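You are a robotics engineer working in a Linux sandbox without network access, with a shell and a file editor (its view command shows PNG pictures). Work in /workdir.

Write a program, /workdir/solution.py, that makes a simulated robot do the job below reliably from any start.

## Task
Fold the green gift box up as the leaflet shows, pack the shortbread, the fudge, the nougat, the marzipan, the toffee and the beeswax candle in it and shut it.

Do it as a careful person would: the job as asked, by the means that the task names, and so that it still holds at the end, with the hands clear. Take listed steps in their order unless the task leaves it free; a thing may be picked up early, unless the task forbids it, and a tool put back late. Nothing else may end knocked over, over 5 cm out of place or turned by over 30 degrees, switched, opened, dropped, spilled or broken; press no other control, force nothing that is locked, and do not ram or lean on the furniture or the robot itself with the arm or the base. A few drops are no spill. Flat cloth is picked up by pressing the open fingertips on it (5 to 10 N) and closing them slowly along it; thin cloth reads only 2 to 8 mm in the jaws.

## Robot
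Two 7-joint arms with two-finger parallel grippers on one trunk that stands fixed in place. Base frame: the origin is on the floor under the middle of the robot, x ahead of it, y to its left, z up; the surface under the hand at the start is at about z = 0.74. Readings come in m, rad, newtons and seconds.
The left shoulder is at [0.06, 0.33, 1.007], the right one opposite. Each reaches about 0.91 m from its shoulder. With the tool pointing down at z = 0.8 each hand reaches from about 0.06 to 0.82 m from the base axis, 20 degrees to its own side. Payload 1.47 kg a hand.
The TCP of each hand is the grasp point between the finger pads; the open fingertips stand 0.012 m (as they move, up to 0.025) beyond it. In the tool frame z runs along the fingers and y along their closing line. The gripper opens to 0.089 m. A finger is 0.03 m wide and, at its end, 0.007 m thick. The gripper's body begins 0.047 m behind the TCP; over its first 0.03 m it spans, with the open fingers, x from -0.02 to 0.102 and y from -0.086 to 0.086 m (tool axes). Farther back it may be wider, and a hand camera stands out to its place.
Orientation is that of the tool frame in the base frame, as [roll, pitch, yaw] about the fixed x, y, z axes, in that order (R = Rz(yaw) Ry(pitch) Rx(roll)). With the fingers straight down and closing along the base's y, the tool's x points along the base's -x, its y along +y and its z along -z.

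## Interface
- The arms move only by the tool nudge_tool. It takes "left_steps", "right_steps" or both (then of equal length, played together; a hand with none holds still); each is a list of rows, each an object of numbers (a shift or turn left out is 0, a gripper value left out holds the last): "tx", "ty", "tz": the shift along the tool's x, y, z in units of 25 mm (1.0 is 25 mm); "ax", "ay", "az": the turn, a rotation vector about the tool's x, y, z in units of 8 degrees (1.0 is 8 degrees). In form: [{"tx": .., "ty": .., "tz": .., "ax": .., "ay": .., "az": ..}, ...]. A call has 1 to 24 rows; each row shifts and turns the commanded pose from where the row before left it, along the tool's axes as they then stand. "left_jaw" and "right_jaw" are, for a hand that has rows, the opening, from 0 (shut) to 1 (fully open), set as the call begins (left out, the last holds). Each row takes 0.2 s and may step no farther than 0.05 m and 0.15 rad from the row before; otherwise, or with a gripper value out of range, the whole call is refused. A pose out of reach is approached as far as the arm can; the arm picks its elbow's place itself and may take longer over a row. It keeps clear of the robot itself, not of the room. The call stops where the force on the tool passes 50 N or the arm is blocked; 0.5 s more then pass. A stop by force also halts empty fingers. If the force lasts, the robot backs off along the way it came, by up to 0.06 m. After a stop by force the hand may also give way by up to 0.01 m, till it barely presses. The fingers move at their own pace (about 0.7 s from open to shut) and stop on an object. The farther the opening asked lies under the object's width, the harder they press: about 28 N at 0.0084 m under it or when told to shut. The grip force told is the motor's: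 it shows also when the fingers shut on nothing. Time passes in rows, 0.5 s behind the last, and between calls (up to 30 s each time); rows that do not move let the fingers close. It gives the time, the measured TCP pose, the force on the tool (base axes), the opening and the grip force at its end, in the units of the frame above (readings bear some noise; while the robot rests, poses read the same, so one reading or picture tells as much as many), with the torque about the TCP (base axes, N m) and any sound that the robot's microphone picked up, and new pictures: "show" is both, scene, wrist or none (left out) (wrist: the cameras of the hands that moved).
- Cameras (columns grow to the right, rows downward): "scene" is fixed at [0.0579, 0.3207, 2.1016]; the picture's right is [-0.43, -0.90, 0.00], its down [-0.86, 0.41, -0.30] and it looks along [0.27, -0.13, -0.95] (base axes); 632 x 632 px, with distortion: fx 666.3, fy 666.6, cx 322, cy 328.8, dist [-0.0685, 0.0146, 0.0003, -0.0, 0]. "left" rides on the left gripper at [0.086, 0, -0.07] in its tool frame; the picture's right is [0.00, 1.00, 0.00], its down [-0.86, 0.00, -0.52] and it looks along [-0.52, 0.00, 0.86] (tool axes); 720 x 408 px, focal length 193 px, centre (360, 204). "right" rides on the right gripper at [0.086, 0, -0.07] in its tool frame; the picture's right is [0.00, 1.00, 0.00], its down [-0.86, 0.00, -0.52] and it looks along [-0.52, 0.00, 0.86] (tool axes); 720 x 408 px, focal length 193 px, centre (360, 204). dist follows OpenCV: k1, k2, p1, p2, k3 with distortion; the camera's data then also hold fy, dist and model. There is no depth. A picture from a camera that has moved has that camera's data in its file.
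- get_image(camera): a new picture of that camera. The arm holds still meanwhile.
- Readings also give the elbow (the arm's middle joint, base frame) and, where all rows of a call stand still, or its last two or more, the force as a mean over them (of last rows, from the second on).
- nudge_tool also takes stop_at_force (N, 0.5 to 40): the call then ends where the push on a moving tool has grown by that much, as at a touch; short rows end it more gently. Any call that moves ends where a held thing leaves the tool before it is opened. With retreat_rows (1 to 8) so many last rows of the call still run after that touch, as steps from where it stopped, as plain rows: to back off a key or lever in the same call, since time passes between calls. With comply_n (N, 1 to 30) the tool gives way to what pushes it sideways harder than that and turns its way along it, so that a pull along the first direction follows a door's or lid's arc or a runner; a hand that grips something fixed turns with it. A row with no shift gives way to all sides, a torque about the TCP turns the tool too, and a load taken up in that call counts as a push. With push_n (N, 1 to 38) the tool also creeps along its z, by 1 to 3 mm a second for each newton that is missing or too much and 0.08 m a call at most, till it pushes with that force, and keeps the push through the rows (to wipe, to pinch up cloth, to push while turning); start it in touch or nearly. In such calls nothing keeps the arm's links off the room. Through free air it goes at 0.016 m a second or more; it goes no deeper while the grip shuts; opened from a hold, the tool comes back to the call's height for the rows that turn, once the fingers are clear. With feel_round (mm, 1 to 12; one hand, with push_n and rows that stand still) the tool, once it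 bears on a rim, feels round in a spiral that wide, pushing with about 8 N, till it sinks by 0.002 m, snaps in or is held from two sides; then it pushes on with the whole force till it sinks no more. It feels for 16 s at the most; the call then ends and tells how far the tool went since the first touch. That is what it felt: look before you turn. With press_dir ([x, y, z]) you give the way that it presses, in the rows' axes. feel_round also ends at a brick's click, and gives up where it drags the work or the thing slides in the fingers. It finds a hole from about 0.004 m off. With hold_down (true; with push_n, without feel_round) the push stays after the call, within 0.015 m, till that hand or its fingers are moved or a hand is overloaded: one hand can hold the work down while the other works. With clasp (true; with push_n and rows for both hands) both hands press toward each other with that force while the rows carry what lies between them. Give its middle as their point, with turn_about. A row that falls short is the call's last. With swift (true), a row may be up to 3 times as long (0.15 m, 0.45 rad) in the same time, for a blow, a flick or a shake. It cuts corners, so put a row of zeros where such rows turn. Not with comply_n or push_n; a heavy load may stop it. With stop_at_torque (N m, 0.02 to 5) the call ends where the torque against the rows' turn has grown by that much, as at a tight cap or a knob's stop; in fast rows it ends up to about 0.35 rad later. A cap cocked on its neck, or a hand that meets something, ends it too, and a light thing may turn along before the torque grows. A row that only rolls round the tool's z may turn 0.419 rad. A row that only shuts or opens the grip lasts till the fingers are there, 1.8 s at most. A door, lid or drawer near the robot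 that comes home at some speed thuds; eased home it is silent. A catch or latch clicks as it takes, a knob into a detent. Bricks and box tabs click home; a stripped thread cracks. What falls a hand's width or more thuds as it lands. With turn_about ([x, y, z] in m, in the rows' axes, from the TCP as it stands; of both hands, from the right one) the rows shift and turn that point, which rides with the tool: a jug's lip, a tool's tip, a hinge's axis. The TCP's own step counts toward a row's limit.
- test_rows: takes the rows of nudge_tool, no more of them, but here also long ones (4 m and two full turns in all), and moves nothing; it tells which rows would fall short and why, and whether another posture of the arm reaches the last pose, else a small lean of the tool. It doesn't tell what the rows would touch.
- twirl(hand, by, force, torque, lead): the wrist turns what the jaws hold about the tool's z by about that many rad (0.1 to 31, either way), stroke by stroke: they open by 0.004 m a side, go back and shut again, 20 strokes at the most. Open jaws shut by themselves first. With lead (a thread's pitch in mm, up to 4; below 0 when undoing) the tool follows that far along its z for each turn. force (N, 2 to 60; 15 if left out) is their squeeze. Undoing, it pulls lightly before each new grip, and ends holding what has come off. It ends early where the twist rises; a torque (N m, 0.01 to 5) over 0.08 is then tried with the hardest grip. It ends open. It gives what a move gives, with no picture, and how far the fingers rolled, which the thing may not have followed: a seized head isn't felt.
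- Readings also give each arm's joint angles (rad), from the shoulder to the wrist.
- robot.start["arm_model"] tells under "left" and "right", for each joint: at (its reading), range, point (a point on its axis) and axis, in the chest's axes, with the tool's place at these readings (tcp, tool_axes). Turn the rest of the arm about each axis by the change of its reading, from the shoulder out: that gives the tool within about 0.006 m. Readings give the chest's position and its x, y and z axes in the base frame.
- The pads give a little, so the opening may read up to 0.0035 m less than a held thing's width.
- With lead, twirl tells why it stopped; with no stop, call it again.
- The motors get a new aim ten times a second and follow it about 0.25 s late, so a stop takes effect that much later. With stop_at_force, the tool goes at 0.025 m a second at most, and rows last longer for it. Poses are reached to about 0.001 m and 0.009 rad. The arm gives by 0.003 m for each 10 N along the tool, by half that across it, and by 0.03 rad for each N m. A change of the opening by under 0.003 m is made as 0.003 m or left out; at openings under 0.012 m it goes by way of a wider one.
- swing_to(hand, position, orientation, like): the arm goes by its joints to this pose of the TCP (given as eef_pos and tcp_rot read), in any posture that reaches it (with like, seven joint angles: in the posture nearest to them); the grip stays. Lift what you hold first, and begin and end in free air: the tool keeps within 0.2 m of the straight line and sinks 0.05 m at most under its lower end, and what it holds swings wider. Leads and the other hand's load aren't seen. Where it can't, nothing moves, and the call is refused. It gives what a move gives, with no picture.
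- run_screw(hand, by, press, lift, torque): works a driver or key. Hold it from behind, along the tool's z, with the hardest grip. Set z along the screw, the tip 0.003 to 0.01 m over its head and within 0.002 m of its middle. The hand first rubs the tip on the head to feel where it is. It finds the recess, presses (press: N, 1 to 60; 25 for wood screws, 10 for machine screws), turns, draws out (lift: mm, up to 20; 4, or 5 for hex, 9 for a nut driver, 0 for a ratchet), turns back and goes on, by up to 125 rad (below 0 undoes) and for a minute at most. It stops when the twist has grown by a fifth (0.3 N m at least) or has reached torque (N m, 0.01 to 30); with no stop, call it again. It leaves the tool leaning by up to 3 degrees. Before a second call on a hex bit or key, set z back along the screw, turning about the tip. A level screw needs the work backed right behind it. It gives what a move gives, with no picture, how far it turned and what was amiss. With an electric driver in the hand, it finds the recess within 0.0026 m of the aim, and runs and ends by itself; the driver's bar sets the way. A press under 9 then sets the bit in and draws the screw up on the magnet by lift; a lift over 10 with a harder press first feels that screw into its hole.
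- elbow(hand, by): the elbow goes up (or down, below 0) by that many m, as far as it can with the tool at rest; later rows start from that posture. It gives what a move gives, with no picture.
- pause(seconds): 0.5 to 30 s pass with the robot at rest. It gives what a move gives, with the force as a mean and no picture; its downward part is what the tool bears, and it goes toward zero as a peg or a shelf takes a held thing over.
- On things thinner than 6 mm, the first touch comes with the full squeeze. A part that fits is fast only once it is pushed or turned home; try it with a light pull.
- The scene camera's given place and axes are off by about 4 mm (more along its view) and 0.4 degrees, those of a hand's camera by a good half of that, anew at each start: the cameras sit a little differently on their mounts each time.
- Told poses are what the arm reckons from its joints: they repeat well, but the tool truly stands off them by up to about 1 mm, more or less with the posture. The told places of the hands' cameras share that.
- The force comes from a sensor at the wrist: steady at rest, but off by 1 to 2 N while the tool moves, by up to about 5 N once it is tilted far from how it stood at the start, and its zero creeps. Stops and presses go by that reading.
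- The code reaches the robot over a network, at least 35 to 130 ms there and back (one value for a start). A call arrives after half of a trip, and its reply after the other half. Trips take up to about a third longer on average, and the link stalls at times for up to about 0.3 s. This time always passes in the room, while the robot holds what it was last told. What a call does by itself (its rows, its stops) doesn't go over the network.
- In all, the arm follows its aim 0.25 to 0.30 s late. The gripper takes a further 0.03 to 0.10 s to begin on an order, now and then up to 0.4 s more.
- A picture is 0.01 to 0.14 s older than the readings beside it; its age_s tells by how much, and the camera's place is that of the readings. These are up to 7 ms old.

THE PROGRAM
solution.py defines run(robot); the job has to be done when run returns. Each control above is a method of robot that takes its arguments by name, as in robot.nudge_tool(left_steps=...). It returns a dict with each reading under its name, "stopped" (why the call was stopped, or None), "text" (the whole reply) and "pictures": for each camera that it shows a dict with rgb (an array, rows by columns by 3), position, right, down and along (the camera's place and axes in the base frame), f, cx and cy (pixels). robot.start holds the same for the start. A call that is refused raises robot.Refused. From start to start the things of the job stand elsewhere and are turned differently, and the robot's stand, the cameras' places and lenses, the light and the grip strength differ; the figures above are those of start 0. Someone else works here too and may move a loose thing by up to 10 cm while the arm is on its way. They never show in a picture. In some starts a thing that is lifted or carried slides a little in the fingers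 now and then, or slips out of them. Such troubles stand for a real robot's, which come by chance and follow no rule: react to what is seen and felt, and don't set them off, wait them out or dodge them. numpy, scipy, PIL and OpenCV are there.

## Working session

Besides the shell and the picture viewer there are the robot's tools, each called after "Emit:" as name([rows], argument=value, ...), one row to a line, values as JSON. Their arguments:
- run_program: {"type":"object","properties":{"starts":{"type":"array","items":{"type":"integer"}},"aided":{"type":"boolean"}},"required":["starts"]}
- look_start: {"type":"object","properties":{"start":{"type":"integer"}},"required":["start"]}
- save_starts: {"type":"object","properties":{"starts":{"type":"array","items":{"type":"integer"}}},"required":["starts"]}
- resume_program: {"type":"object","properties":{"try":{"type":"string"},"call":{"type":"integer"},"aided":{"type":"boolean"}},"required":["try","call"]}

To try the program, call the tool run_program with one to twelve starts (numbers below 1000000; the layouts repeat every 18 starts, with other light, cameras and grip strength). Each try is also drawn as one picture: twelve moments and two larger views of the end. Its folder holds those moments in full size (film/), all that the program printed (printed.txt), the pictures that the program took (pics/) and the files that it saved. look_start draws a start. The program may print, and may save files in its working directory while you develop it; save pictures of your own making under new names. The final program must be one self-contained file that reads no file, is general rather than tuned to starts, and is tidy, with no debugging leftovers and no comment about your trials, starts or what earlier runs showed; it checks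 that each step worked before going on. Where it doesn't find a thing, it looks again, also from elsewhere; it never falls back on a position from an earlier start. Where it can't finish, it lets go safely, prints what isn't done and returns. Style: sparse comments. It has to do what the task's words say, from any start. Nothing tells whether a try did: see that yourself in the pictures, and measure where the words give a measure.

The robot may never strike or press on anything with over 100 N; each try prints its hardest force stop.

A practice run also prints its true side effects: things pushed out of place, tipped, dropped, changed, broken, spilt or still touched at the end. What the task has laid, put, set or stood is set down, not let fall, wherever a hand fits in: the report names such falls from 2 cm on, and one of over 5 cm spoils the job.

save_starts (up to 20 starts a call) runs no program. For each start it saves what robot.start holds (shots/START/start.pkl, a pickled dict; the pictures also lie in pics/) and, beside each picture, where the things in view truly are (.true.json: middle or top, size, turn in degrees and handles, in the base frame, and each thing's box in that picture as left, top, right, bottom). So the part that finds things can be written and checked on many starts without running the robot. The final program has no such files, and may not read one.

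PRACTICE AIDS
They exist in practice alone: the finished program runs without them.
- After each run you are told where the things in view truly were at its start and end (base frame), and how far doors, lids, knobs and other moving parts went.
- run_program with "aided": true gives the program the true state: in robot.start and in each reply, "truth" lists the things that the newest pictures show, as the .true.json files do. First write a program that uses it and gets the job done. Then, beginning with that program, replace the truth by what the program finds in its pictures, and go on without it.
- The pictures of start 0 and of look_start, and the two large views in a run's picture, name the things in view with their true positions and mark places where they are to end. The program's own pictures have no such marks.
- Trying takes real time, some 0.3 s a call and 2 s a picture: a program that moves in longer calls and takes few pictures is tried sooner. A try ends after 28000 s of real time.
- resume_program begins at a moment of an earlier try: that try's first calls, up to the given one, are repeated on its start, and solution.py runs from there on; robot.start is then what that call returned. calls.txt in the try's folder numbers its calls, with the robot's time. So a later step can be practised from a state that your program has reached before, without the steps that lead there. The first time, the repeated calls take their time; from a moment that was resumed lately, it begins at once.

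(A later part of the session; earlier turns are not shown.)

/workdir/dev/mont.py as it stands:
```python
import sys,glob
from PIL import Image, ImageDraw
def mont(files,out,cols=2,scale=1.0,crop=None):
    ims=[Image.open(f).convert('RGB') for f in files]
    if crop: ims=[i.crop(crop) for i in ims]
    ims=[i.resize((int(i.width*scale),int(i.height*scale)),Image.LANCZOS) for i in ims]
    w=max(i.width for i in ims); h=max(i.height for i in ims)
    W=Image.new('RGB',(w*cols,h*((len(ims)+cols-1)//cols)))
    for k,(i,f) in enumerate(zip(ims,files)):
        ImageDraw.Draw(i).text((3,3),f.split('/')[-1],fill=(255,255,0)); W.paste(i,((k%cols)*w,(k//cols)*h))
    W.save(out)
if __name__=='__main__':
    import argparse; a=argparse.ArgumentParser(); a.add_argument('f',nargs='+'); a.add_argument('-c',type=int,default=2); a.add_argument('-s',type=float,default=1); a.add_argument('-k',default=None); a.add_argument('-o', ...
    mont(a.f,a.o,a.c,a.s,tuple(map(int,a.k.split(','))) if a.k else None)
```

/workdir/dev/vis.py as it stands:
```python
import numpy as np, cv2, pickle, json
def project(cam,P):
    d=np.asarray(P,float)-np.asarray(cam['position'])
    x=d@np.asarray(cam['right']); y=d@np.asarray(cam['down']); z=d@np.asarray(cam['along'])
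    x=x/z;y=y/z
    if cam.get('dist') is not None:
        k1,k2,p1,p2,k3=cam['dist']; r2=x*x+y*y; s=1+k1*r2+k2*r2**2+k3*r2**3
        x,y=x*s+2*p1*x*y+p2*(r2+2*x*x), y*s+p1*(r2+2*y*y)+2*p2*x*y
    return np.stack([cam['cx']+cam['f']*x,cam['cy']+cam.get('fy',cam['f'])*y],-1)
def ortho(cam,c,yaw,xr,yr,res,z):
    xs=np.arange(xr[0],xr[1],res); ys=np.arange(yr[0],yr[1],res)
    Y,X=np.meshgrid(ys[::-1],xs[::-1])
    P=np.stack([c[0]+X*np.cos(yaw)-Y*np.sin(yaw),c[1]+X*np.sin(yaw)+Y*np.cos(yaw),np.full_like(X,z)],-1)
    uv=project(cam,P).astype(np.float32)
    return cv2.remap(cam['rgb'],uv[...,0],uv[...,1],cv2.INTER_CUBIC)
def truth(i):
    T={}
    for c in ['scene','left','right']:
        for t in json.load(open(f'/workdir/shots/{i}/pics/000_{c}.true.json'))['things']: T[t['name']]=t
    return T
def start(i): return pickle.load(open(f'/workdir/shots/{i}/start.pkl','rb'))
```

```bash
cd /workdir && cat dev/sum.sh dev/ed.py dev/pic.py && sh dev/sum.sh 039 2>&1 | head -120; ls runs | tail -20
```

```text
for d in runs/$1_start*; do echo "== $d $(grep -c RETRY $d/log.txt) retries"; awk '/^STEP/{s=$0} /RETRY|FAILED|stopped:|GAP|straighten|resync/{print "  " substr(s,6,40) " :: " substr($0,1,110)}' $d/log.txt | uniq -c; done
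class Ed:
    def __init__(s,f): s.p='/workdir/src/'+f+'.py'; s.s=open(s.p).read()
    def __enter__(s): return s
    def __exit__(s,t,*a):
        if t is None: open(s.p,'w').write(s.s)
    def r(s,a,b,n=1):
        assert s.s.count(a)>=1 and (n!=1 or s.s.count(a)==1),(s.s.count(a),a); s.s=s.s.replace(a,b)
    def cut(s,a,b,new=''):
        assert s.s.count(a)==1,(s.s.count(a),a); i=s.s.index(a); j=s.s.index(b,i+1) if b else len(s.s); s.s=s.s[:i]+new+s.s[j:]
import sys,glob,os
run=sys.argv[1]
calls=[int(l.split()[0]) for l in open(f'/workdir/runs/{run}/calls.txt') if 'get_image' in l]
pics=[p for p in sorted(glob.glob(f'/workdir/runs/{run}/pics/*.png'),key=lambda p:int(os.path.basename(p).split('_')[0])) if not os.path.basename(p).startswith('000')]
m=dict(zip(calls[-len(pics):],pics))
print(' '.join(m[int(a)] for a in sys.argv[2:]))
== runs/039_start0 0 retries
      1    :: straighten right [ 1.16  0.71 -0.38  1.27  0.26  1.21  1.74]
      1    :: FAILED the flat box is not found
== runs/039_start10 3 retries
      1   folding an ear (1,) :: straighten right [-0.81 -0.48  1.86  2.3   0.51  0.66  2.2 ]
      1   locking the front wall () :: RETRY
      1   locking the front wall () :: resync [2.  0.8 0.1] [-0.004 -0.001  0.005]
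      1   locking the front wall () :: straighten right [ 1.64  0.22 -0.56  2.18 -0.1   0.66  1.08]
      1   creasing the back wall () :: straighten left [-0.03 -0.4  -0.51  2.43 -0.22  1.08  0.82]
      1   packing the shortbread ('shortbread',) :: resync [-2.  -0.4  2.5] [-0.004 -0.001 -0.005]
      1   packing the shortbread ('shortbread',) :: straighten right [ 0.7  -0.34 -0.52  2.76 -0.26  0.69  1.26]
      1   packing the fudge ('fudge',) :: RETRY
      1   packing the toffee ('toffee',) :: RETRY
      1   packing the beeswax candle ('beeswax can :: resync [ 0.  -0.8 -1.9] [0.    0.002 0.   ]
== runs/039_start11 6 retries
      1   folding the near side ('near side',) :: straighten right [ 0.82  0.94 -0.35  0.86  0.28  1.38  2.56]
      1   creasing the back wall () :: straighten left [-0.2  -0.38 -0.36  2.44 -0.15  1.06  0.76]
      1   folding the near wing ('near wing',) :: resync [ 1.8  0.  -1.2] [-0.002  0.003 -0.007]
      2   folding the near wing ('near wing',) ::    stopped: stopped in row 3 (right hand): the held thing left the tool; the commanded pose is now the measure
      1   folding the near wing ('near wing',) ::    stopped: stopped in row 4 (right hand): the held thing left the tool; the commanded pose is now the measure
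      1   folding the near wing ('near wing',) :: RETRY
      2   folding the near wing ('near wing',) ::    stopped: stopped in row 3 (right hand): the held thing left the tool; the commanded pose is now the measure
      1   setting the tray down () :: resync [ 0.5 -0.8 -1.9] [-0.001 -0.001  0.001]
      1   packing the shortbread ('shortbread',) :: straighten right [ 0.53  0.21 -0.33  2.2   0.09  0.75  0.63]
      1   packing the toffee ('toffee',) ::    stopped: stopped in row 2 (right hand): the force on the tool changed by as much as was asked; the commande
      1   packing the toffee ('toffee',) :: RETRY
      1   packing the toffee ('toffee',) :: straighten right [ 0.52  0.55 -0.42  1.7   0.26  0.96  2.63]
      1   packing the toffee ('toffee',) ::    stopped: stopped in row 2 (right hand): the force on the tool changed by as much as was asked; the commande
      1   packing the toffee ('toffee',) :: RETRY
      1   packing the toffee ('toffee',) ::    stopped: stopped in row 3 (right hand): the force on the tool changed by as much as was asked; the commande
      1   packing the toffee ('toffee',) :: RETRY
      1   packing the toffee ('toffee',) ::    stopped: stopped in row 2 (right hand): the force on the tool changed by as much as was asked; the commande
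      1   packing the toffee ('toffee',) :: RETRY
      1   packing the toffee ('toffee',) ::    stopped: stopped in row 3 (right hand): the force on the tool changed by as much as was asked; the commande
      1   packing the toffee ('toffee',) :: RETRY
      1   packing the toffee ('toffee',) :: FAILED five tries did not work
== runs/039_start14 7 retries
      1   folding an ear (-1,) ::    stopped: stopped in row 11 (right hand): the force on the tool passed its limit at 50 N (the readings are f
      1   folding an ear (-1,) :: RETRY
      1   creasing the inner wall ('inner wall',) :: resync [-1.9  1.2  0.7] [-0.     0.007  0.003]
      1   locking the front wall () :: RETRY
      1   creasing the back wall () :: straighten left [-0.19 -0.38 -0.37  2.45 -0.16  1.05  0.77]
      1   packing the shortbread ('shortbread',) :: straighten right [ 1.04  0.41 -0.39  1.8   0.2   0.96  2.04]
      1   packing the shortbread ('shortbread',) ::    stopped: stopped in row 7 (right hand): the force on the tool changed by as much as was asked; the commande
      1   packing the shortbread ('shortbread',) :: RETRY
      1   packing the shortbread ('shortbread',) ::    stopped: stopped in row 4 (right hand): the held thing left the tool; the commanded pose is now the measure
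      1   packing the shortbread ('shortbread',) :: RETRY
      1   packing the shortbread ('shortbread',) ::    stopped: stopped in row 6 (right hand): the held thing left the tool; the commanded pose is now the measure
      3   packing the shortbread ('shortbread',) :: RETRY
      1   packing the shortbread ('shortbread',) :: FAILED five tries did not work
== runs/039_start15 3 retries
      1   locking the front wall () ::    stopped: stopped in row 4 (right hand): the held thing left the tool; the commanded pose is now the measure
      1   creasing the back wall () :: straighten left [-0.17 -0.38 -0.39  2.44 -0.16  1.06  0.78]
      1   folding the tuck ('tuck',) :: resync [ 1.9 -0.3 -0.6] [ 0.002  0.004 -0.   ]
      1   packing the shortbread ('shortbread',) :: straighten right [ 1.04  0.2  -0.43  2.09  0.11  0.87  2.04]
      1   packing the fudge ('fudge',) :: straighten right [ 0.92 -0.31 -0.39  2.76 -0.18  0.68 -0.11]
      1   packing the nougat ('nougat',) :: straighten right [ 0.5  -0.31 -0.42  2.75 -0.2   0.69  0.04]
      3   packing the marzipan ('marzipan',) :: RETRY
      1   packing the beeswax candle ('beeswax can :: straighten right [ 1.16  0.5  -0.6   1.82  0.34  0.93  1.92]
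== runs/039_start16 1 retries
      1   raising the front wall () :: resync [-1.3  0.8 -4.3] [0.    0.009 0.002]
      1   locking the front wall () :: RETRY
      1   locking the front wall () :: resync [-0.9  1.4 -2. ] [-0.008 -0.003 -0.002]
      1   folding the near wing ('near wing',) :: resync [1.3 1.6 0.4] [-0.002 -0.001  0.001]
      1   folding the tuck ('tuck',) :: resync [-0.   2.6 -0.5] [-0.002  0.001  0.007]
      1   packing the shortbread ('shortbread',) :: resync [-1.2 -1.2 -1.5] [ 0.007 -0.001 -0.002]
      1   packing the nougat ('nougat',) :: straighten right [ 1.01  0.85 -0.35  1.18  0.28  1.16  2.12]
      1   packing the marzipan ('marzipan',) ::    stopped: stopped in row 8 (right hand): the force on the tool changed by as much as was asked; the commande
== runs/039_start17 4 retries
      1   folding the near side ('near side',) :: straighten right [ 1.16  0.41 -0.33  1.72  0.15  1.04  1.73]
      1   folding an ear (-1,) :: resync [ 1.8  0.9 -0.4] [-0.     0.003  0.   ]
      1   raising the front wall () :: resync [-0.7  0.8 -2.4] [ 0.    -0.013  0.009]
      1   locking the front wall () :: RETRY
      1   locking the front wall () ::    stopped: stopped in row 5 (right hand): the held thing left the tool; the commanded pose is now the measure
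      1   locking the front wall () :: straighten right [ 1.58  0.34 -0.52  2.03 -0.01  0.7   0.98]
      1   creasing the back wall () :: straighten left [-0.07 -0.39 -0.48  2.43 -0.2   1.07  0.8 ]
      1   packing the shortbread ('shortbread',) :: straighten right [ 0.72 -0.19 -0.46  2.65 -0.13  0.66  1.64]
      2   packing the fudge ('fudge',) :: RETRY
      1   packing the fudge ('fudge',) ::    stopped: stopped in row 8 (right hand): the force on the tool changed by as much as was asked; the commande
      1   packing the marzipan ('marzipan',) ::    stopped: stopped in row 3 (right hand): the force on the tool changed by as much as was asked; the commande
      1   packing the marzipan ('marzipan',) :: RETRY
== runs/039_start2 1 retries
      1    :: resync [-0.1 -0.2  2.2] [0.001 0.002 0.003]
      1   folding an ear (1,) :: straighten right [ 1.46  0.24 -0.38  2.2  -0.09  0.62  2.57]
      1   locking the front wall () :: RETRY
      1   locking the front wall () :: straighten left [ 0.43 -0.38 -0.46  2.88  0.5   0.58  1.33]
      1   locking the front wall () :: straighten right [ 1.55  0.28 -0.45  2.09 -0.08  0.68  1.01]
      1   setting the tray down () :: straighten left [-0.01 -0.3  -0.35  2.77  0.08  0.69 -0.23]
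      1   packing the shortbread ('shortbread',) :: resync [-1.2 -1.3 -3.4] [-0.001  0.002 -0.005]
      1   packing the nougat ('nougat',) :: straighten right [ 1.21  0.55 -0.32  1.65  0.21  0.96  2.21]
      1   packing the toffee ('toffee',) :: straighten right [ 0.98  0.04 -0.53  2.42  0.04  0.69  1.98]
== runs/039_start4 0 retries
      1    :: resync [0.7 0.  2.2] [ 0.002  0.003 -0.   ]
      1   folding the near side ('near side',) :: straighten right [ 1.23  0.42 -0.36  1.71  0.16  1.04  1.77]
      1   folding an ear (1,) :: resync [1.8 1.  0.8] [-0.005 -0.004  0.   ]
      1   folding an ear (-1,) :: straighten left [ 0.12 -0.13 -0.44  2.62  0.53  0.81  0.92]
      1   folding an ear (1,) :: FAILED the arms cannot reach this fold
== runs/039_start5 6 retries
      1   locking the front wall () :: RETRY
      1   locking the front wall () :: resync [ 1.   0.5 -2.8] [ 0.005 -0.     0.001]
      1   folding the far wing ('far wing',) :: resync [ 1.7  0.2 -1.2] [ 0.    -0.001 -0.003]
      1   folding the tuck ('tuck',) ::    stopped: stopped in row 10 (right hand): the arm was blocked; the commanded pose is now the measured one
      1   folding the tuck ('tuck',) :: RETRY
      1   folding the tuck ('tuck',) :: resync [1.2 1.  2.2] [ 0.001  0.002 -0.006]
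      1   folding the tuck ('tuck',) ::    stopped: stopped in row 10 (right hand): the arm was blocked; the commanded pose is now the measured one
      1   folding the tuck ('tuck',) :: RETRY
      1   folding the tuck ('tuck',) ::    stopped: stopped in row 1 (right hand): the arm was blocked; the commanded pose is now the measured one
      1   folding the tuck ('tuck',) :: RETRY
      1   folding the tuck ('tuck',) ::    stopped: stopped in row 1 (right hand): the arm was blocked; the commanded pose is now the measured one
      1   folding the tuck ('tuck',) :: RETRY
      1   folding the tuck ('tuck',) ::    stopped: stopped in row 10 (right hand): the arm was blocked; the commanded pose is now the measured one
      1   folding the tuck ('tuck',) :: RETRY
      1   folding the tuck ('tuck',) :: FAILED five tries did not work
== runs/039_start6 3 retries
      1   folding an ear (1,) :: resync [2.  0.2 1.2] [-0.002 -0.002 -0.001]
      1   creasing the inner wall ('inner wall',) :: straighten left [ 0.62  0.43 -0.36  1.88  0.35  0.99  1.83]
      1   locking the front wall () :: RETRY
      1   folding the tuck ('tuck',) :: resync [ 1.6  0.9 -1.5] [ 0.005 -0.002  0.002]
      1   packing the shortbread ('shortbread',) :: resync [-2.2 -0.3  1.1] [ 0.001  0.005 -0.002]
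      2   packing the shortbread ('shortbread',) :: RETRY
036_start3
037_start3
038_start1
038_start12
038_start13
038_start3
038_start7
038_start8
039_start0
039_start10
039_start11
039_start14
039_start15
039_start16
039_start17
039_start2
039_start4
039_start5
039_start6
039_start9
```

```bash
cd /workdir && for s in 2 6 11 15 16; do echo == $s; awk '/^STEP raising/{p=1} /^STEP creasing the back/{p=0} p' runs/039_start$s/log.txt | grep -v -e 'press' -e ' L t=' -e 'w 0.016' | cut -c1-210 | head -24; done
```

```text
== 2
STEP raising the front wall ()
arrange right score 1.00 cost 0.00 0.00 moves 1 hold (0, 0.05, 0.003) 90.0 [-25.   0.   0.]
#121 see () t=204.8 agree=[166.  21.] d=[ 0.3 -0.9  0.1] err [ 0.8 -1.1  0.2] wt=4(+3) iw=68 ns=79 nfe=82? nbe=83(-4) fs=78 ffe=82? fbe=84
#121 hold t=204.8 l p=[ 0.7 51.5  2.3] F=[-2.6  2.7 29.1]  fbe=84 fs=78 fw=1 iw=68 nbe=83 ns=79 wt=4
#123 pinch 0.0026 t=207.8 r p=[   0.8 -135.9   25.2] F=[ 0.6 -2.1  0.2]  
#124 raised t=211.2 r p=[  0.6 -77.5  78.7] F=[ 0.5 -3.5  1.5]  
#128 see ('front wall', 'inner wall') t=216.2 agree=[172.  23.] d=[ 0.   0.3 -0.3] err [ 0.9 -0.8 -0.1] fw=46 wt=4(+4) iw=34 ns=79 nfe=82? nbe=83(-4) fs=78 ffe=83? fbe=84
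STEP locking the front wall ()
arrange right score 1.00 cost 0.00 0.00 moves 1 hold (0, 0.05, 0.003) 90.0 [-25.   0.   0.]
#131 see () t=218.9 agree=[223.  21.] d=[ 0.1 -0.4  0.3] err [ 1.  -1.1  0.2] fw=46 wt=4(+3) iw=34 ns=79 nfe=82? nbe=83(-4) fs=78 ffe=83? fbe=84
#131 hold t=218.9 l p=[ 0.7 51.4  2.3] F=[-2.3  2.8 29.3]  fbe=84 fs=78 fw=46 iw=34 nbe=83 ns=79 wt=4
#134 roll t=223.8 r p=[  0.1 -49.5  62.5] F=[ 0.2 -2.   2.4]  fbe=84 ffe=92 fw=91 iw=69 nbe=83 nfe=92 wt=8
#136 roll t=226.0 r p=[  0.5 -39.9  45.6] F=[-2.3  9.4 15.9]  fbe=84 ffe=89 fw=89 iw=95 nbe=83 nfe=89 wt=8
#137 w 0.03 0.0343 13.3 t=227.3 r p=[  0.6 -60.1  44.2] F=[-8.1 -0.9 25.1]  
#138 w 0.021 0.0271 16.2 t=228.5 r p=[  0.6 -63.6  43.5] F=[-10.7  -4.9  30.9]  
#139 w 0.013 0.0257 23.3 t=229.7 r p=[  0.7 -64.2  41.4] F=[-8.1 -2.5 29.7]  
#141 w 0 0.0241 24.9 t=230.9 r p=[  0.7 -65.2  39.4] F=[-7.4 -2.4 27.7]  fbe=84 ffe=90 fw=90 iw=116 nbe=83 nfe=90 wt=14
#145 see ('front wall', 'inner wall') t=234.6 agree=[190.  27.] d=[ 0.4  0.2 -0.2] err [ 1.4 -0.9 -0. ] fw=51 wt=4(+17) iw=58(-15) ns=84 nfe=82(+9)? nbe=83(-4) fs=84 ffe=82? fbe=84
RETRY
arrange right score 1.00 cost 0.00 0.00 moves 1 hold (0, 0.05, 0.003) 90.0 [-25.   0.   0.]
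#148 see () t=237.3 agree=[190.  21.] d=[-0.1 -0.5  0.2] err [ 1.3 -0.4  0.2] fw=51 wt=4(+18) iw=58(-14) ns=84 nfe=91? nbe=83(-5) fs=84 ffe=85? fbe=84
#148 hold t=237.3 l p=[ 0.5 51.7  2.2] F=[-2.1  2.9 29.1]  fbe=84 fs=84 fw=51 iw=58 nbe=83 ns=84 wt=4
#151 roll t=242.3 r p=[  0.8 -48.9  62.7] F=[ 0.4 -0.9  1.8]  fbe=84 ffe=89 fw=86 iw=77 nbe=83 nfe=89 wt=6
#153 roll t=243.9 r p=[  0.3 -48.2  36.7] F=[-1.7  1.8  8.9]  fbe=84 ffe=90 fw=90 iw=115 nbe=83 nfe=90 wt=14
== 6
STEP raising the front wall ()
arrange right score 1.00 cost 0.00 0.00 moves 1 hold (0, 0.05, 0.003) 90.0 [-25.   0.   0.]
#130 see () t=199.9 agree=[176.  32.] d=[ 0.5  0.6 -0.2] err [0.9 1.3 0.1] wt=6 iw=65 ns=78 nfe=84? nbe=88(-5) fs=77 ffe=81? fbe=85
#130 hold t=199.9 l p=[-1.2 48.8  2.5] F=[-0.3  3.1 32.2]  fbe=85 fs=77 fw=1 iw=65 nbe=88 ns=78 wt=6
#132 pinch 0.0031 t=202.8 r p=[  -0.2 -137.8   24.5] F=[-2.1 -4.7  0.1]  
#133 raised t=206.2 r p=[ -0.1 -77.4  78.6] F=[-2.2 -3.9  1.8]  
#137 see ('front wall', 'inner wall') t=211.1 agree=[176.  29.] d=[-0.2 -0.7  0.1] err [0.7 0.6 0.2] fw=47 wt=6 iw=29 ns=78 nfe=84? nbe=88(-4) fs=77 ffe=80? fbe=85
STEP locking the front wall ()
arrange right score 1.00 cost 0.00 0.00 moves 1 hold (0, 0.05, 0.003) 90.0 [-25.   0.   0.]
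#140 see () t=213.9 agree=[233.  27.] d=[0.5 0.7 0. ] err [1.2 1.3 0.2] fw=47 wt=6 iw=29 ns=78 nfe=82? nbe=88(-5) fs=77 ffe=81? fbe=85
#140 hold t=213.9 l p=[-1.3 48.7  2.5] F=[ 0.4  2.  31.9]  fbe=85 fs=77 fw=47 iw=29 nbe=88 ns=78 wt=6
#143 roll t=218.8 r p=[  0.1 -48.7  63.4] F=[-0.6 -2.2  3. ]  fbe=85 ffe=93 fw=91 iw=65 nbe=88 nfe=94 wt=11
#145 roll t=221.0 r p=[  0.8 -41.8  44.4] F=[-0.3  7.9 12.6]  fbe=85 ffe=89 fw=89 iw=94 nbe=88 nfe=89 wt=11
#146 w 0.03 0.0347 13.7 t=222.2 r p=[  0.7 -62.8  43.8] F=[-6.4 -3.3 22.5]  
#147 w 0.021 0.0255 13.0 t=223.4 r p=[  0.6 -65.9  44.1] F=[-10.   -7.3  28.8]  
#148 w 0.013 0.0241 23.1 t=224.6 r p=[  0.9 -66.8  42.2] F=[-9.3 -6.4 29.4]  
#150 w 0 0.0227 25.4 t=225.8 r p=[  1.1 -67.5  40.8] F=[-9.1 -5.3 27.5]  fbe=85 ffe=91 fw=91 iw=115 nbe=88 nfe=91 wt=14
#154 see ('front wall', 'inner wall') t=229.8 agree=[205.  38.] d=[-0.5 -0.7 -0. ] err [0.6 0.6 0.2] fw=51 wt=6(+16) iw=59(-12) ns=84 nfe=82? nbe=88(-4) fs=84 ffe=82? fbe=85
RETRY
arrange right score 1.00 cost 0.00 0.00 moves 1 hold (0, 0.05, 0.003) 90.0 [-25.   0.   0.]
#157 see () t=232.4 agree=[185.  35.] d=[0.4 0.9 0.1] err [1.  1.4 0.3] fw=51 wt=6(+14) iw=59(-13) ns=84 nfe=83? nbe=88(-4) fs=84 ffe=83? fbe=85
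#157 hold t=232.4 l p=[-1.2 48.4  2.5] F=[ 0.4  2.3 31.4]  fbe=85 fs=84 fw=51 iw=59 nbe=88 ns=84 wt=6
#160 roll t=237.2 r p=[  0.4 -48.6  63.4] F=[ 0.4 -1.8  2.4]  fbe=85 ffe=89 fw=85 iw=76 nbe=88 nfe=89 wt=8
#162 roll t=238.9 r p=[ -0.3 -47.9  33.6] F=[1.5 4.2 2.5]  fbe=85 ffe=89 fw=88 iw=116 nbe=88 nfe=89 wt=12
== 11
STEP raising the front wall ()
arrange right score 1.00 cost 0.00 0.00 moves 1 hold (0, 0.05, 0.003) 90.0 [-25.   0.   0.]
#140 see () t=232.0 agree=[153.  27.] d=[ 0.6  0.8 -0.2] err [ 0.9  1.8 -0.6] wt=5 iw=66 ns=79 nfe=82? nbe=83 fs=75 ffe=84? fbe=82
#140 hold t=232.0 l p=[-1.6 47.7  2.2] F=[-1.3  2.8 32.2]  fbe=82 fs=75 fw=1 iw=66 nbe=83 ns=79 wt=5
#142 pinch 0.0029 t=235.2 r p=[   0.6 -138.    24.2] F=[-1.8 -3.3 -0.2]  
#143 raised t=238.6 r p=[  0.2 -78.6  77.9] F=[-3.1 -3.8  1.2]  
#147 see ('front wall', 'inner wall') t=244.5 agree=[178.  22.] d=[-0.2 -0.7  0.1] err [ 0.7  1.1 -0.5] fw=47 wt=5 iw=30 ns=79 nfe=82? nbe=83 fs=75 ffe=84? fbe=82
STEP locking the front wall ()
arrange right score 1.00 cost 0.00 0.00 moves 1 hold (0, 0.05, 0.003) 90.0 [-25.   0.   0.]
#150 see () t=247.2 agree=[224.  27.] d=[0.5 1.  0.1] err [ 1.2  2.1 -0.4] fw=47 wt=5 iw=30 ns=79 nfe=80? nbe=83 fs=75 ffe=84? fbe=82
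#150 hold t=247.2 l p=[-1.7 47.4  2.2] F=[-1.   2.6 32. ]  fbe=82 fs=75 fw=47 iw=30 nbe=83 ns=79 wt=5
#153 roll t=252.2 r p=[  1.3 -50.5  63.2] F=[-1.2 -2.7  4.3]  fbe=82 ffe=96 fs=77 fw=92 iw=66 nbe=83 nfe=97 wt=10
#155 roll t=254.5 r p=[  1.8 -41.5  43.7] F=[ 1.7  9.  12.6]  fbe=82 ffe=91 fw=89 iw=95 nbe=83 nfe=89 wt=10
#156 w 0.03 0.0336 10.0 t=256.4 r p=[  1.7 -64.   42.4] F=[-7.  -1.8 20.4]  
#157 w 0.021 0.0237 9.2 t=258.1 r p=[  2.3 -67.7  41.3] F=[-10.   -5.7  25.1]  
#158 w 0.013 0.0221 22.1 t=259.3 r p=[  2.9 -68.5  39. ] F=[-7.2 -2.9 23.5]  
#160 w 0 0.0203 23.9 t=260.6 r p=[  3.1 -69.9  37.1] F=[-8.  -3.8 23.1]  fbe=82 ffe=90 fw=90 iw=119 nbe=83 nfe=90 wt=23
#161 w 0.02 0.0232 11.7 t=262.4 r p=[  1.3 -68.1  25.7] F=[-1.2 -0.2  5.3]  
#162 w 0.02 0.0216 6.1 t=264.6 r p=[-43.  -69.1  18.5] F=[ 6.3 -0.4  6. ]  
#164 w 0 0.0096 28.0 t=266.4 r p=[-44.4 -74.7  14. ] F=[ 5.3 -1.1  3. ]  fbe=82 fw=91 iw=122 nbe=82 nfe=90 ns=88 wt=57
#165 w 0.0125 0.0141 3.7 t=269.0 r p=[-47.7 -72.9  13.2] F=[2.7 0.3 2.3]  
#168 see () t=270.4 agree=[142.  20.] d=[-8.3 -3.3 -0.9] err [-0.1 -0.1 -0.3] fw=90 wt=53 iw=120 ns=88 nfe=90 nbe=82 fs=88? ffe=90? fbe=82
arrange left score 0.81 cost 0.07 0 moves 1 -50.0
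#180 w 0 0.0091 27.7 t=293.2 r p=[-49.  -72.8  11.6] F=[-0.4  0.2  1.3]  fbe=82 ffe=90 fs=88 fw=90 iw=109 nfe=90 ns=88 wt=72
== 15
STEP raising the front wall ()
arrange right score 1.00 cost 0.00 0.00 moves 1 hold (0, 0.05, 0.003) 90.0 [-25.   0.   0.]
#119 see () t=205.7 agree=[184.  21.] d=[ 0.  -0.1  0. ] err [0.9 0.7 0.3] wt=7 iw=66 ns=79 nfe=82(+4)? nbe=83 fs=77 ffe=82? fbe=83
#119 hold t=205.7 l p=[ 0.1 48.6  2.2] F=[ 0.5  0.8 33.2]  fbe=83 fs=77 fw=1 iw=66 nbe=83 ns=79 wt=7
#121 pinch 0.0032 t=208.7 r p=[   0.9 -136.7   24.7] F=[ 0.1 -2.8  0.7]  
#122 raised t=212.1 r p=[  0.8 -78.5  78.7] F=[-1.9 -3.9  3.6]  
#126 see ('front wall', 'inner wall') t=218.1 agree=[194.  45.] d=[-0.3 -0.2 -0.2] err [0.6 0.5 0.1] fw=46 wt=6 iw=30 ns=79 nfe=85(-4)? nbe=83 fs=77 ffe=82? fbe=83
STEP locking the front wall ()
arrange right score 1.00 cost 0.00 0.00 moves 1 hold (0, 0.05, 0.003) 90.0 [-25.   0.   0.]
#129 see () t=220.7 agree=[249.  43.] d=[-0.2 -0.1  0.1] err [0.5 0.4 0.2] fw=46 wt=6 iw=30 ns=79 nfe=81? nbe=83 fs=77 ffe=82? fbe=83
#129 hold t=220.7 l p=[ 0.3 49.   2.2] F=[ 0.7  0.9 33.3]  fbe=83 fs=77 fw=46 iw=30 nbe=83 ns=79 wt=6
#132 roll t=225.5 r p=[  1.4 -50.2  62.4] F=[-0.4 -2.   1.8]  fbe=83 ffe=92 fs=78 fw=91 iw=64 nbe=83 nfe=93 wt=11
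#134 roll t=227.8 r p=[  1.7 -39.6  42.9] F=[ 0.  10.8 13.1]  fbe=83 ffe=89 fw=89 iw=91 nbe=83 nfe=89 wt=10
#135 w 0.03 0.0392 19.4 t=229.1 r p=[  1.9 -60.5  41.6] F=[-5.6  0.5 23.1]  
#136 w 0.021 0.0335 20.8 t=230.5 r p=[  1.8 -62.1  42. ] F=[-8.7 -1.7 30.4]  
#137 w 0.013 0.0216 18.5 t=231.8 r p=[  1.7 -66.6  42.4] F=[-11.3  -8.1  35.3]  
#139 w 0 0.0204 24.9 t=233.1 r p=[  1.9 -67.5  41.1] F=[-10.6  -5.9  34.5]  fbe=83 ffe=91 fw=91 iw=114 nbe=83 nfe=91 wt=20
#140 w 0.02 0.0244 14.7 t=234.9 r p=[  2.5 -66.   29.3] F=[-0.4  0.5  9.5]  
#141 w 0.02 0.0212 6.1 t=237.8 r p=[-44.5 -67.5  16.1] F=[ 6.4 -0.8  5.6]  
#143 w 0 0.0096 22.6 t=239.6 r p=[-45.5 -73.2  12.9] F=[ 4.1 -1.7  2.7]  fbe=83 fw=91 iw=122 nbe=83 nfe=90 ns=88 wt=57
#144 w 0.0125 0.014 2.8 t=241.5 r p=[-47.5 -71.3  13. ] F=[3.4 1.5 1.1]  
   stopped: stopped in row 4 (right hand): the held thing left the tool; the commanded pose is now the measured one
#148 see () t=243.6 agree=[153.  14.] d=[-10.   -1.7  -0.6] err [ 0.5  0.7 -0.4] fw=90 wt=53 iw=120 ns=88 nfe=90 nbe=83 fs=88? ffe=90? fbe=83
arrange left score 0.77 cost 0.05 0 moves 1 10.0
== 16
STEP raising the front wall ()
arrange right score 1.00 cost 0.00 0.00 moves 1 hold (0, 0.05, 0.003) 90.0 [-25.   0.   0.]
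resync [-1.3  0.8 -4.3] [0.    0.009 0.002]
#129 see () t=212.3 agree=[158.  24.] d=[-0.1 -0.  -0.2] err [ 0.9  0.1 -0.3] wt=5 iw=71 ns=79 nfe=83? nbe=83 fs=78 ffe=81? fbe=86
#129 hold t=212.3 l p=[-0.3 49.8  2.5] F=[ 0.5  1.4 32.7]  fbe=86 fs=78 fw=1 iw=71 nbe=83 ns=79 wt=5
#131 pinch 0.0029 t=215.7 r p=[   0.5 -137.2   25.4] F=[-0.7 -3.8  0.2]  
#132 raised t=219.2 r p=[  0.7 -79.9  79.2] F=[ 0.2 -3.8  2.2]  
#136 see ('front wall', 'inner wall') t=224.3 agree=[175.  30.] d=[ 0.5 -0.  -0. ] err [ 1.3  0.1 -0.3] fw=46 wt=5(+3) iw=36(-3) ns=79 nfe=83? nbe=83(-3) fs=78 ffe=81? fbe=86
STEP locking the front wall ()
arrange right score 1.00 cost 0.00 0.00 moves 1 hold (0, 0.05, 0.003) 90.0 [-25.   0.   0.]
#139 see () t=227.3 agree=[205.  25.] d=[-0.1  0.   0.1] err [ 1.2  0.1 -0.2] fw=46 wt=5(+4) iw=36 ns=79 nfe=82? nbe=83 fs=78 ffe=81? fbe=86
#139 hold t=227.3 l p=[-0.5 49.9  2.5] F=[-0.7  2.3 33.4]  fbe=86 fs=78 fw=46 iw=36 nbe=83 ns=79 wt=5
#142 roll t=232.6 r p=[ -0.1 -49.5  63. ] F=[-0.3 -0.9  1.8]  fbe=86 ffe=92 fw=91 iw=67 nbe=83 nfe=91 wt=9
#144 roll t=235.1 r p=[  0.2 -42.7  46.2] F=[-1.6  6.4 14.1]  fbe=86 ffe=89 fw=89 iw=97 nbe=83 nfe=89 wt=10
#145 w 0.03 0.0328 6.4 t=236.7 r p=[  0.3 -62.4  43.2] F=[-5.8 -0.6 19.4]  
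#146 w 0.021 0.0275 14.6 t=238.6 r p=[  0.5 -64.6  40.2] F=[-7.5 -2.  20.9]  
#147 w 0.013 0.0239 23.0 t=240.4 r p=[  1.1 -67.1  38.5] F=[-6.8 -2.2 21.2]  
#149 w 0 0.022 23.6 t=241.7 r p=[  1.1 -68.1  37.1] F=[-6.6 -2.3 20.7]  fbe=86 ffe=90 fw=90 iw=121 nbe=83 nfe=90 wt=18
#153 see ('front wall', 'inner wall') t=245.8 agree=[191.  35.] d=[ 0.4 -0.5 -0. ] err [ 1.6 -0.4 -0.2] fw=51 wt=6(+9) iw=62(-6) ns=86 nfe=82? nbe=83(-4) fs=86 ffe=82(+10)? fbe=86
RETRY
arrange right score 1.00 cost 0.00 0.00 moves 1 hold (0, 0.05, 0.003) 90.0 [-25.   0.   0.]
#156 see () t=248.9 agree=[187.  24.] d=[-0.2  0.6  0.1] err [ 1.4  0.3 -0.1] fw=51 wt=6(+9) iw=62(-7) ns=86 nfe=84? nbe=83 fs=86 ffe=92? fbe=86
#156 hold t=248.9 l p=[-0.5 49.7  2.5] F=[ 0.5  1.  32.9]  fbe=86 fs=86 fw=51 iw=62 nbe=83 ns=86 wt=6
#159 roll t=254.2 r p=[ -0.1 -50.3  62.9] F=[-0.2 -1.7  2.1]  fbe=86 ffe=89 fw=83 iw=79 nbe=83 nfe=89 wt=8
```

```bash
cd /workdir && cat dev/dbg3.py; cat dev/lib.py; grep -n get_image runs/039_start2/calls.txt | sed -n 40,52p; sed -n 125,137p runs/039_start2/calls.txt | cut -c1-150
```

```text
import pickle, time
np.set_printoptions(precision=3, suppress=True, linewidth=200)
START = {'arm_model': {'left': {'at': [1.31353, -0.47002, -0.92607, 2.16508, -0.3845, 1.29189, -2.58256], 'range': [[-3.05433, 3.05433], [-2.02458, 2.05949], [-3.05433, 3.05433], [-0.05236, 3.15905], [-3.05433, 3.05433], [-1.65806, 3.10669], [-3.05433, 3.05433]], 'point': [[0.06, 0.33, 0.0], [0.06, 0.33, 0.0], [0.0262, 0.4583, 0.2612], [0.074, 0.4418, 0.2755], [0.3862, 0.283, 0.2509], [0.3862, 0.283, 0.2509], [0.4509, 0.2428, 0.154]], 'axis': [[0.0, 0.0, -1.0], [0.9671, 0.2544, 0.0], [0.1152, -0.438, -0.8915], [0.3998, 0.8421, -0.362], [-0.818, 0.506, 0.2736], [0.5258, 0.8506, -0.0014], [-0.0008, 0.0021, 1.0]], 'slides':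 [False, False, False, False, False, False, False], 'tcp': [0.451, 0.2425, 0.0042], 'tool_axes': [[-1.0, -0.0054, -0.0008], [-0.0054, 1.0, -0.0022], [0.0008, -0.0021, -1.0]]}, 'right': {'at': [2.09317, -0.77493, -1.48126, 1.78634, -0.77615, 1.47917, -2.40489], 'range': [[-3.05433, 3.05433], [-2.02458, 2.05949], [-3.05433, 3.05433], [-0.05236, 3.15905], [-3.05433, 3.05433], [-1.65806, 3.10669], [-3.05433, 3.05433]], 'point': [[0.06, -0.33, 0.0], [0.06, -0.33, 0.0], [0.1623, -0.5077, 0.2093], [0.2059, -0.4787, 0.2126], [0.4987, -0.2862, 0.2364], [0.4987, -0.2862, 0.2364], [0.555, -0.2352, 0.1394]], 'axis': [[0.0, 0.0, 1.0], [-0.8667, -0.4989, 0.0], [0.3491, -0.6064, 0.7144], [-0.4325, 0.5721, 0.6969], [0.7374, 0.6692, -0.0916], [-0.6721, 0.7405, -0.001], [0.0006, -0.0008, -1.0]], 'slides': [False, False, False, False, False, False, False], 'tcp': [0.5551, -0.2354, -0.0104], 'tool_axes': [[-1.0, -0.0003, -0.0006], [-0.0003, 1.0, -0.0008], [0.0006, -0.0008, -1.0]]}}, 'chest axes': [[1.0, 0.0, 0.0], [0.0, 1.0, 0.0], [0.0, 0.0, 1.0]], 'chest position': [-0.0001, -0.0001, 1.0068]}
SHOW = 'wrist'
_f = open('log.txt', 'w')
TRUTH = {}


def note(*a):
    _f.write(' '.join(str(x) for x in a) + '\n'); _f.flush()


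CALLS = [0]
HIST = []


def trace(g, control, args):
    o = g.last; CALLS[0] += 1
    for t in o.get('truth', []) or []: TRUTH[t['name']] = t
    for l in o['text'].split('\n'):
        if l.strip() and not l.startswith(('clock', 'left_', 'right_', 'chest', 'stopped in', 'left joints', 'right joints')) and 'stops so far' not in l: note('   |', l[:220])
    if o['stopped']: note('   stopped:', o['stopped'][:150])
    HIST.append((control, {k: v for k, v in args.items() if 'steps' not in k}, [h for h in (L, R) if h + '_steps' in args], {k: v for k, v in o.items() if k not in ('pictures', 'text')})); pickle.dump(HIST, open('hist.pkl', 'wb'))
    c = [g.arm[h].capsules(g.joints(h), g.width(h)) for h in (L, R)]
    gap = segment_gaps(*c).min()
    if gap < 0.015: note(f'   GAP {gap:.3f}')


def angles(o):
    return ' '.join(f"{''.join(w[0] for w in t['name'][15:].split()) if t['name'][15:] not in ('lid','tuck') else t['name'][15:]}={t['now']:.0f}" for t in o.get('truth', []) or [] if t['name'].startswith('green gift box ') and 'now' in t and abs(t['now']) > 0.5)


def _rep(s, h, tag='', point=TIP):
    g = s.g
    note(f"#{CALLS[0]} {tag} t={g.last['clock']} {h[0]} p={np.round(s.at(h, point) * 1000, 1)} F={np.round(s.force(h), 1)} ", angles(g.last))


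def _true(s, fresh=True):
    if getattr(s.g.robot, 'dry', False) is True and s.centre is not None: return
    for t in s.g.last.get('truth', []) or []: TRUTH[t['name']] = t
    b = TRUTH['green gift box']
    c = V(*b['centre'][:2], TABLE)
    if b['centre'][2] > 0.75:
        w = TRUTH['green gift box back wall']; c = V(*w['centre'][:2], TABLE) - 0.1009 * az(b['yaw'] + 90)
    if s.centre is not None: note('box moved', np.round(s.axes.T @ (c - s.centre) * 1000, 1), b['yaw'], b['tilt'], b['centre'])
    s.centre, s.axes = c, rot(UP, b['yaw'])


Job.rep = _rep
Job.true = _true


def resumed(robot, held=None):
    j = Job(robot); g = j.g
    for c in ('scene', L, R):
        for t in robot.get_image(camera=c).get('truth', []): TRUTH[t['name']] = t
    j.true()
    for h in (L, R): g.sync(h)
    if held:
        h = held[0]; j.held = h, held[1], j.axes.T @ g.cmd[h][1]; g.jaw[h] = 0
    return j
import sys,os,glob; sys.path.insert(0,'/workdir/dev')
import numpy as np
np.set_printoptions(precision=3,suppress=True,linewidth=220)
for _f in sorted(glob.glob('/workdir/src/[ab]*.py')): exec(compile(open(_f).read(),_f,'exec'))
from vis import start, truth
def overlay(box,state,view,S=2):
    im=cv2.resize(np.uint8(view.picture['rgb']),None,fx=S,fy=S,interpolation=cv2.INTER_CUBIC)
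    panel,_,px,n,d=box.edges(state,view); off,plain=view.find_edges(px,n,8)
    for p,o,pl,dd in zip(px,off,plain,d):
        c=(0,255,255) if abs(o)<1.3+0.0012*view.f/dd else (255,0,0) if pl else (255,255,0)
        cv2.circle(im,tuple(np.round(((p+.5)*S-.5)*8).astype(int)),int(5*S+2),c,-1,cv2.LINE_AA,3)
    return im

import pickle
from PIL import Image
def hist(run):
    out=[]
    with open(f'/workdir/runs/{run}/hist.pkl','rb') as f:
        while True:
            try: out.append(pickle.load(f))
            except EOFError: return out
def picmap(run):
    calls=[int(l.split()[0]) for l in open(f'/workdir/runs/{run}/calls.txt') if 'get_image' in l]
    pics=[p for p in sorted(glob.glob(f'/workdir/runs/{run}/pics/*.png'),key=lambda p:int(os.path.basename(p).split('_')[0])) if not os.path.basename(p).startswith('000')]
    return dict(zip(calls,pics))
def load_views(run,rec,pm=None):
    pm=pm or picmap(run)
    return [View(h,dict(c,rgb=np.array(Image.open(pm[n]).convert('RGB'))),rec[7][h],rec[8][h]) for h,n,c in rec[3]]
128:128 216.3 s get_image
130:130 219.0 s get_image
131:131 219.1 s get_image
134:134 223.8 s get_image
136:136 226.1 s get_image
141:141 231.0 s get_image
144:144 234.7 s get_image
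145:145 234.8 s get_image
147:147 237.3 s get_image
148:148 237.4 s get_image
151:151 242.3 s get_image
153:153 244.0 s get_image
158:158 249.5 s get_image
125 213.8 s pause
126 216.2 s nudge_tool
127 216.3 s get_image
128 216.3 s get_image
129 218.9 s nudge_tool
130 219.0 s get_image
131 219.1 s get_image
132 220.4 s nudge_tool
133 223.8 s nudge_tool
134 223.8 s get_image
135 226.0 s nudge_tool
136 226.1 s get_image
137 227.3 s nudge_tool
```

```bash
cd /workdir && python dev/mont.py $(python dev/pic.py 039_start2 134 136 141 151 153) -c 2 -s 1 && echo ok
```

```text
ok
```

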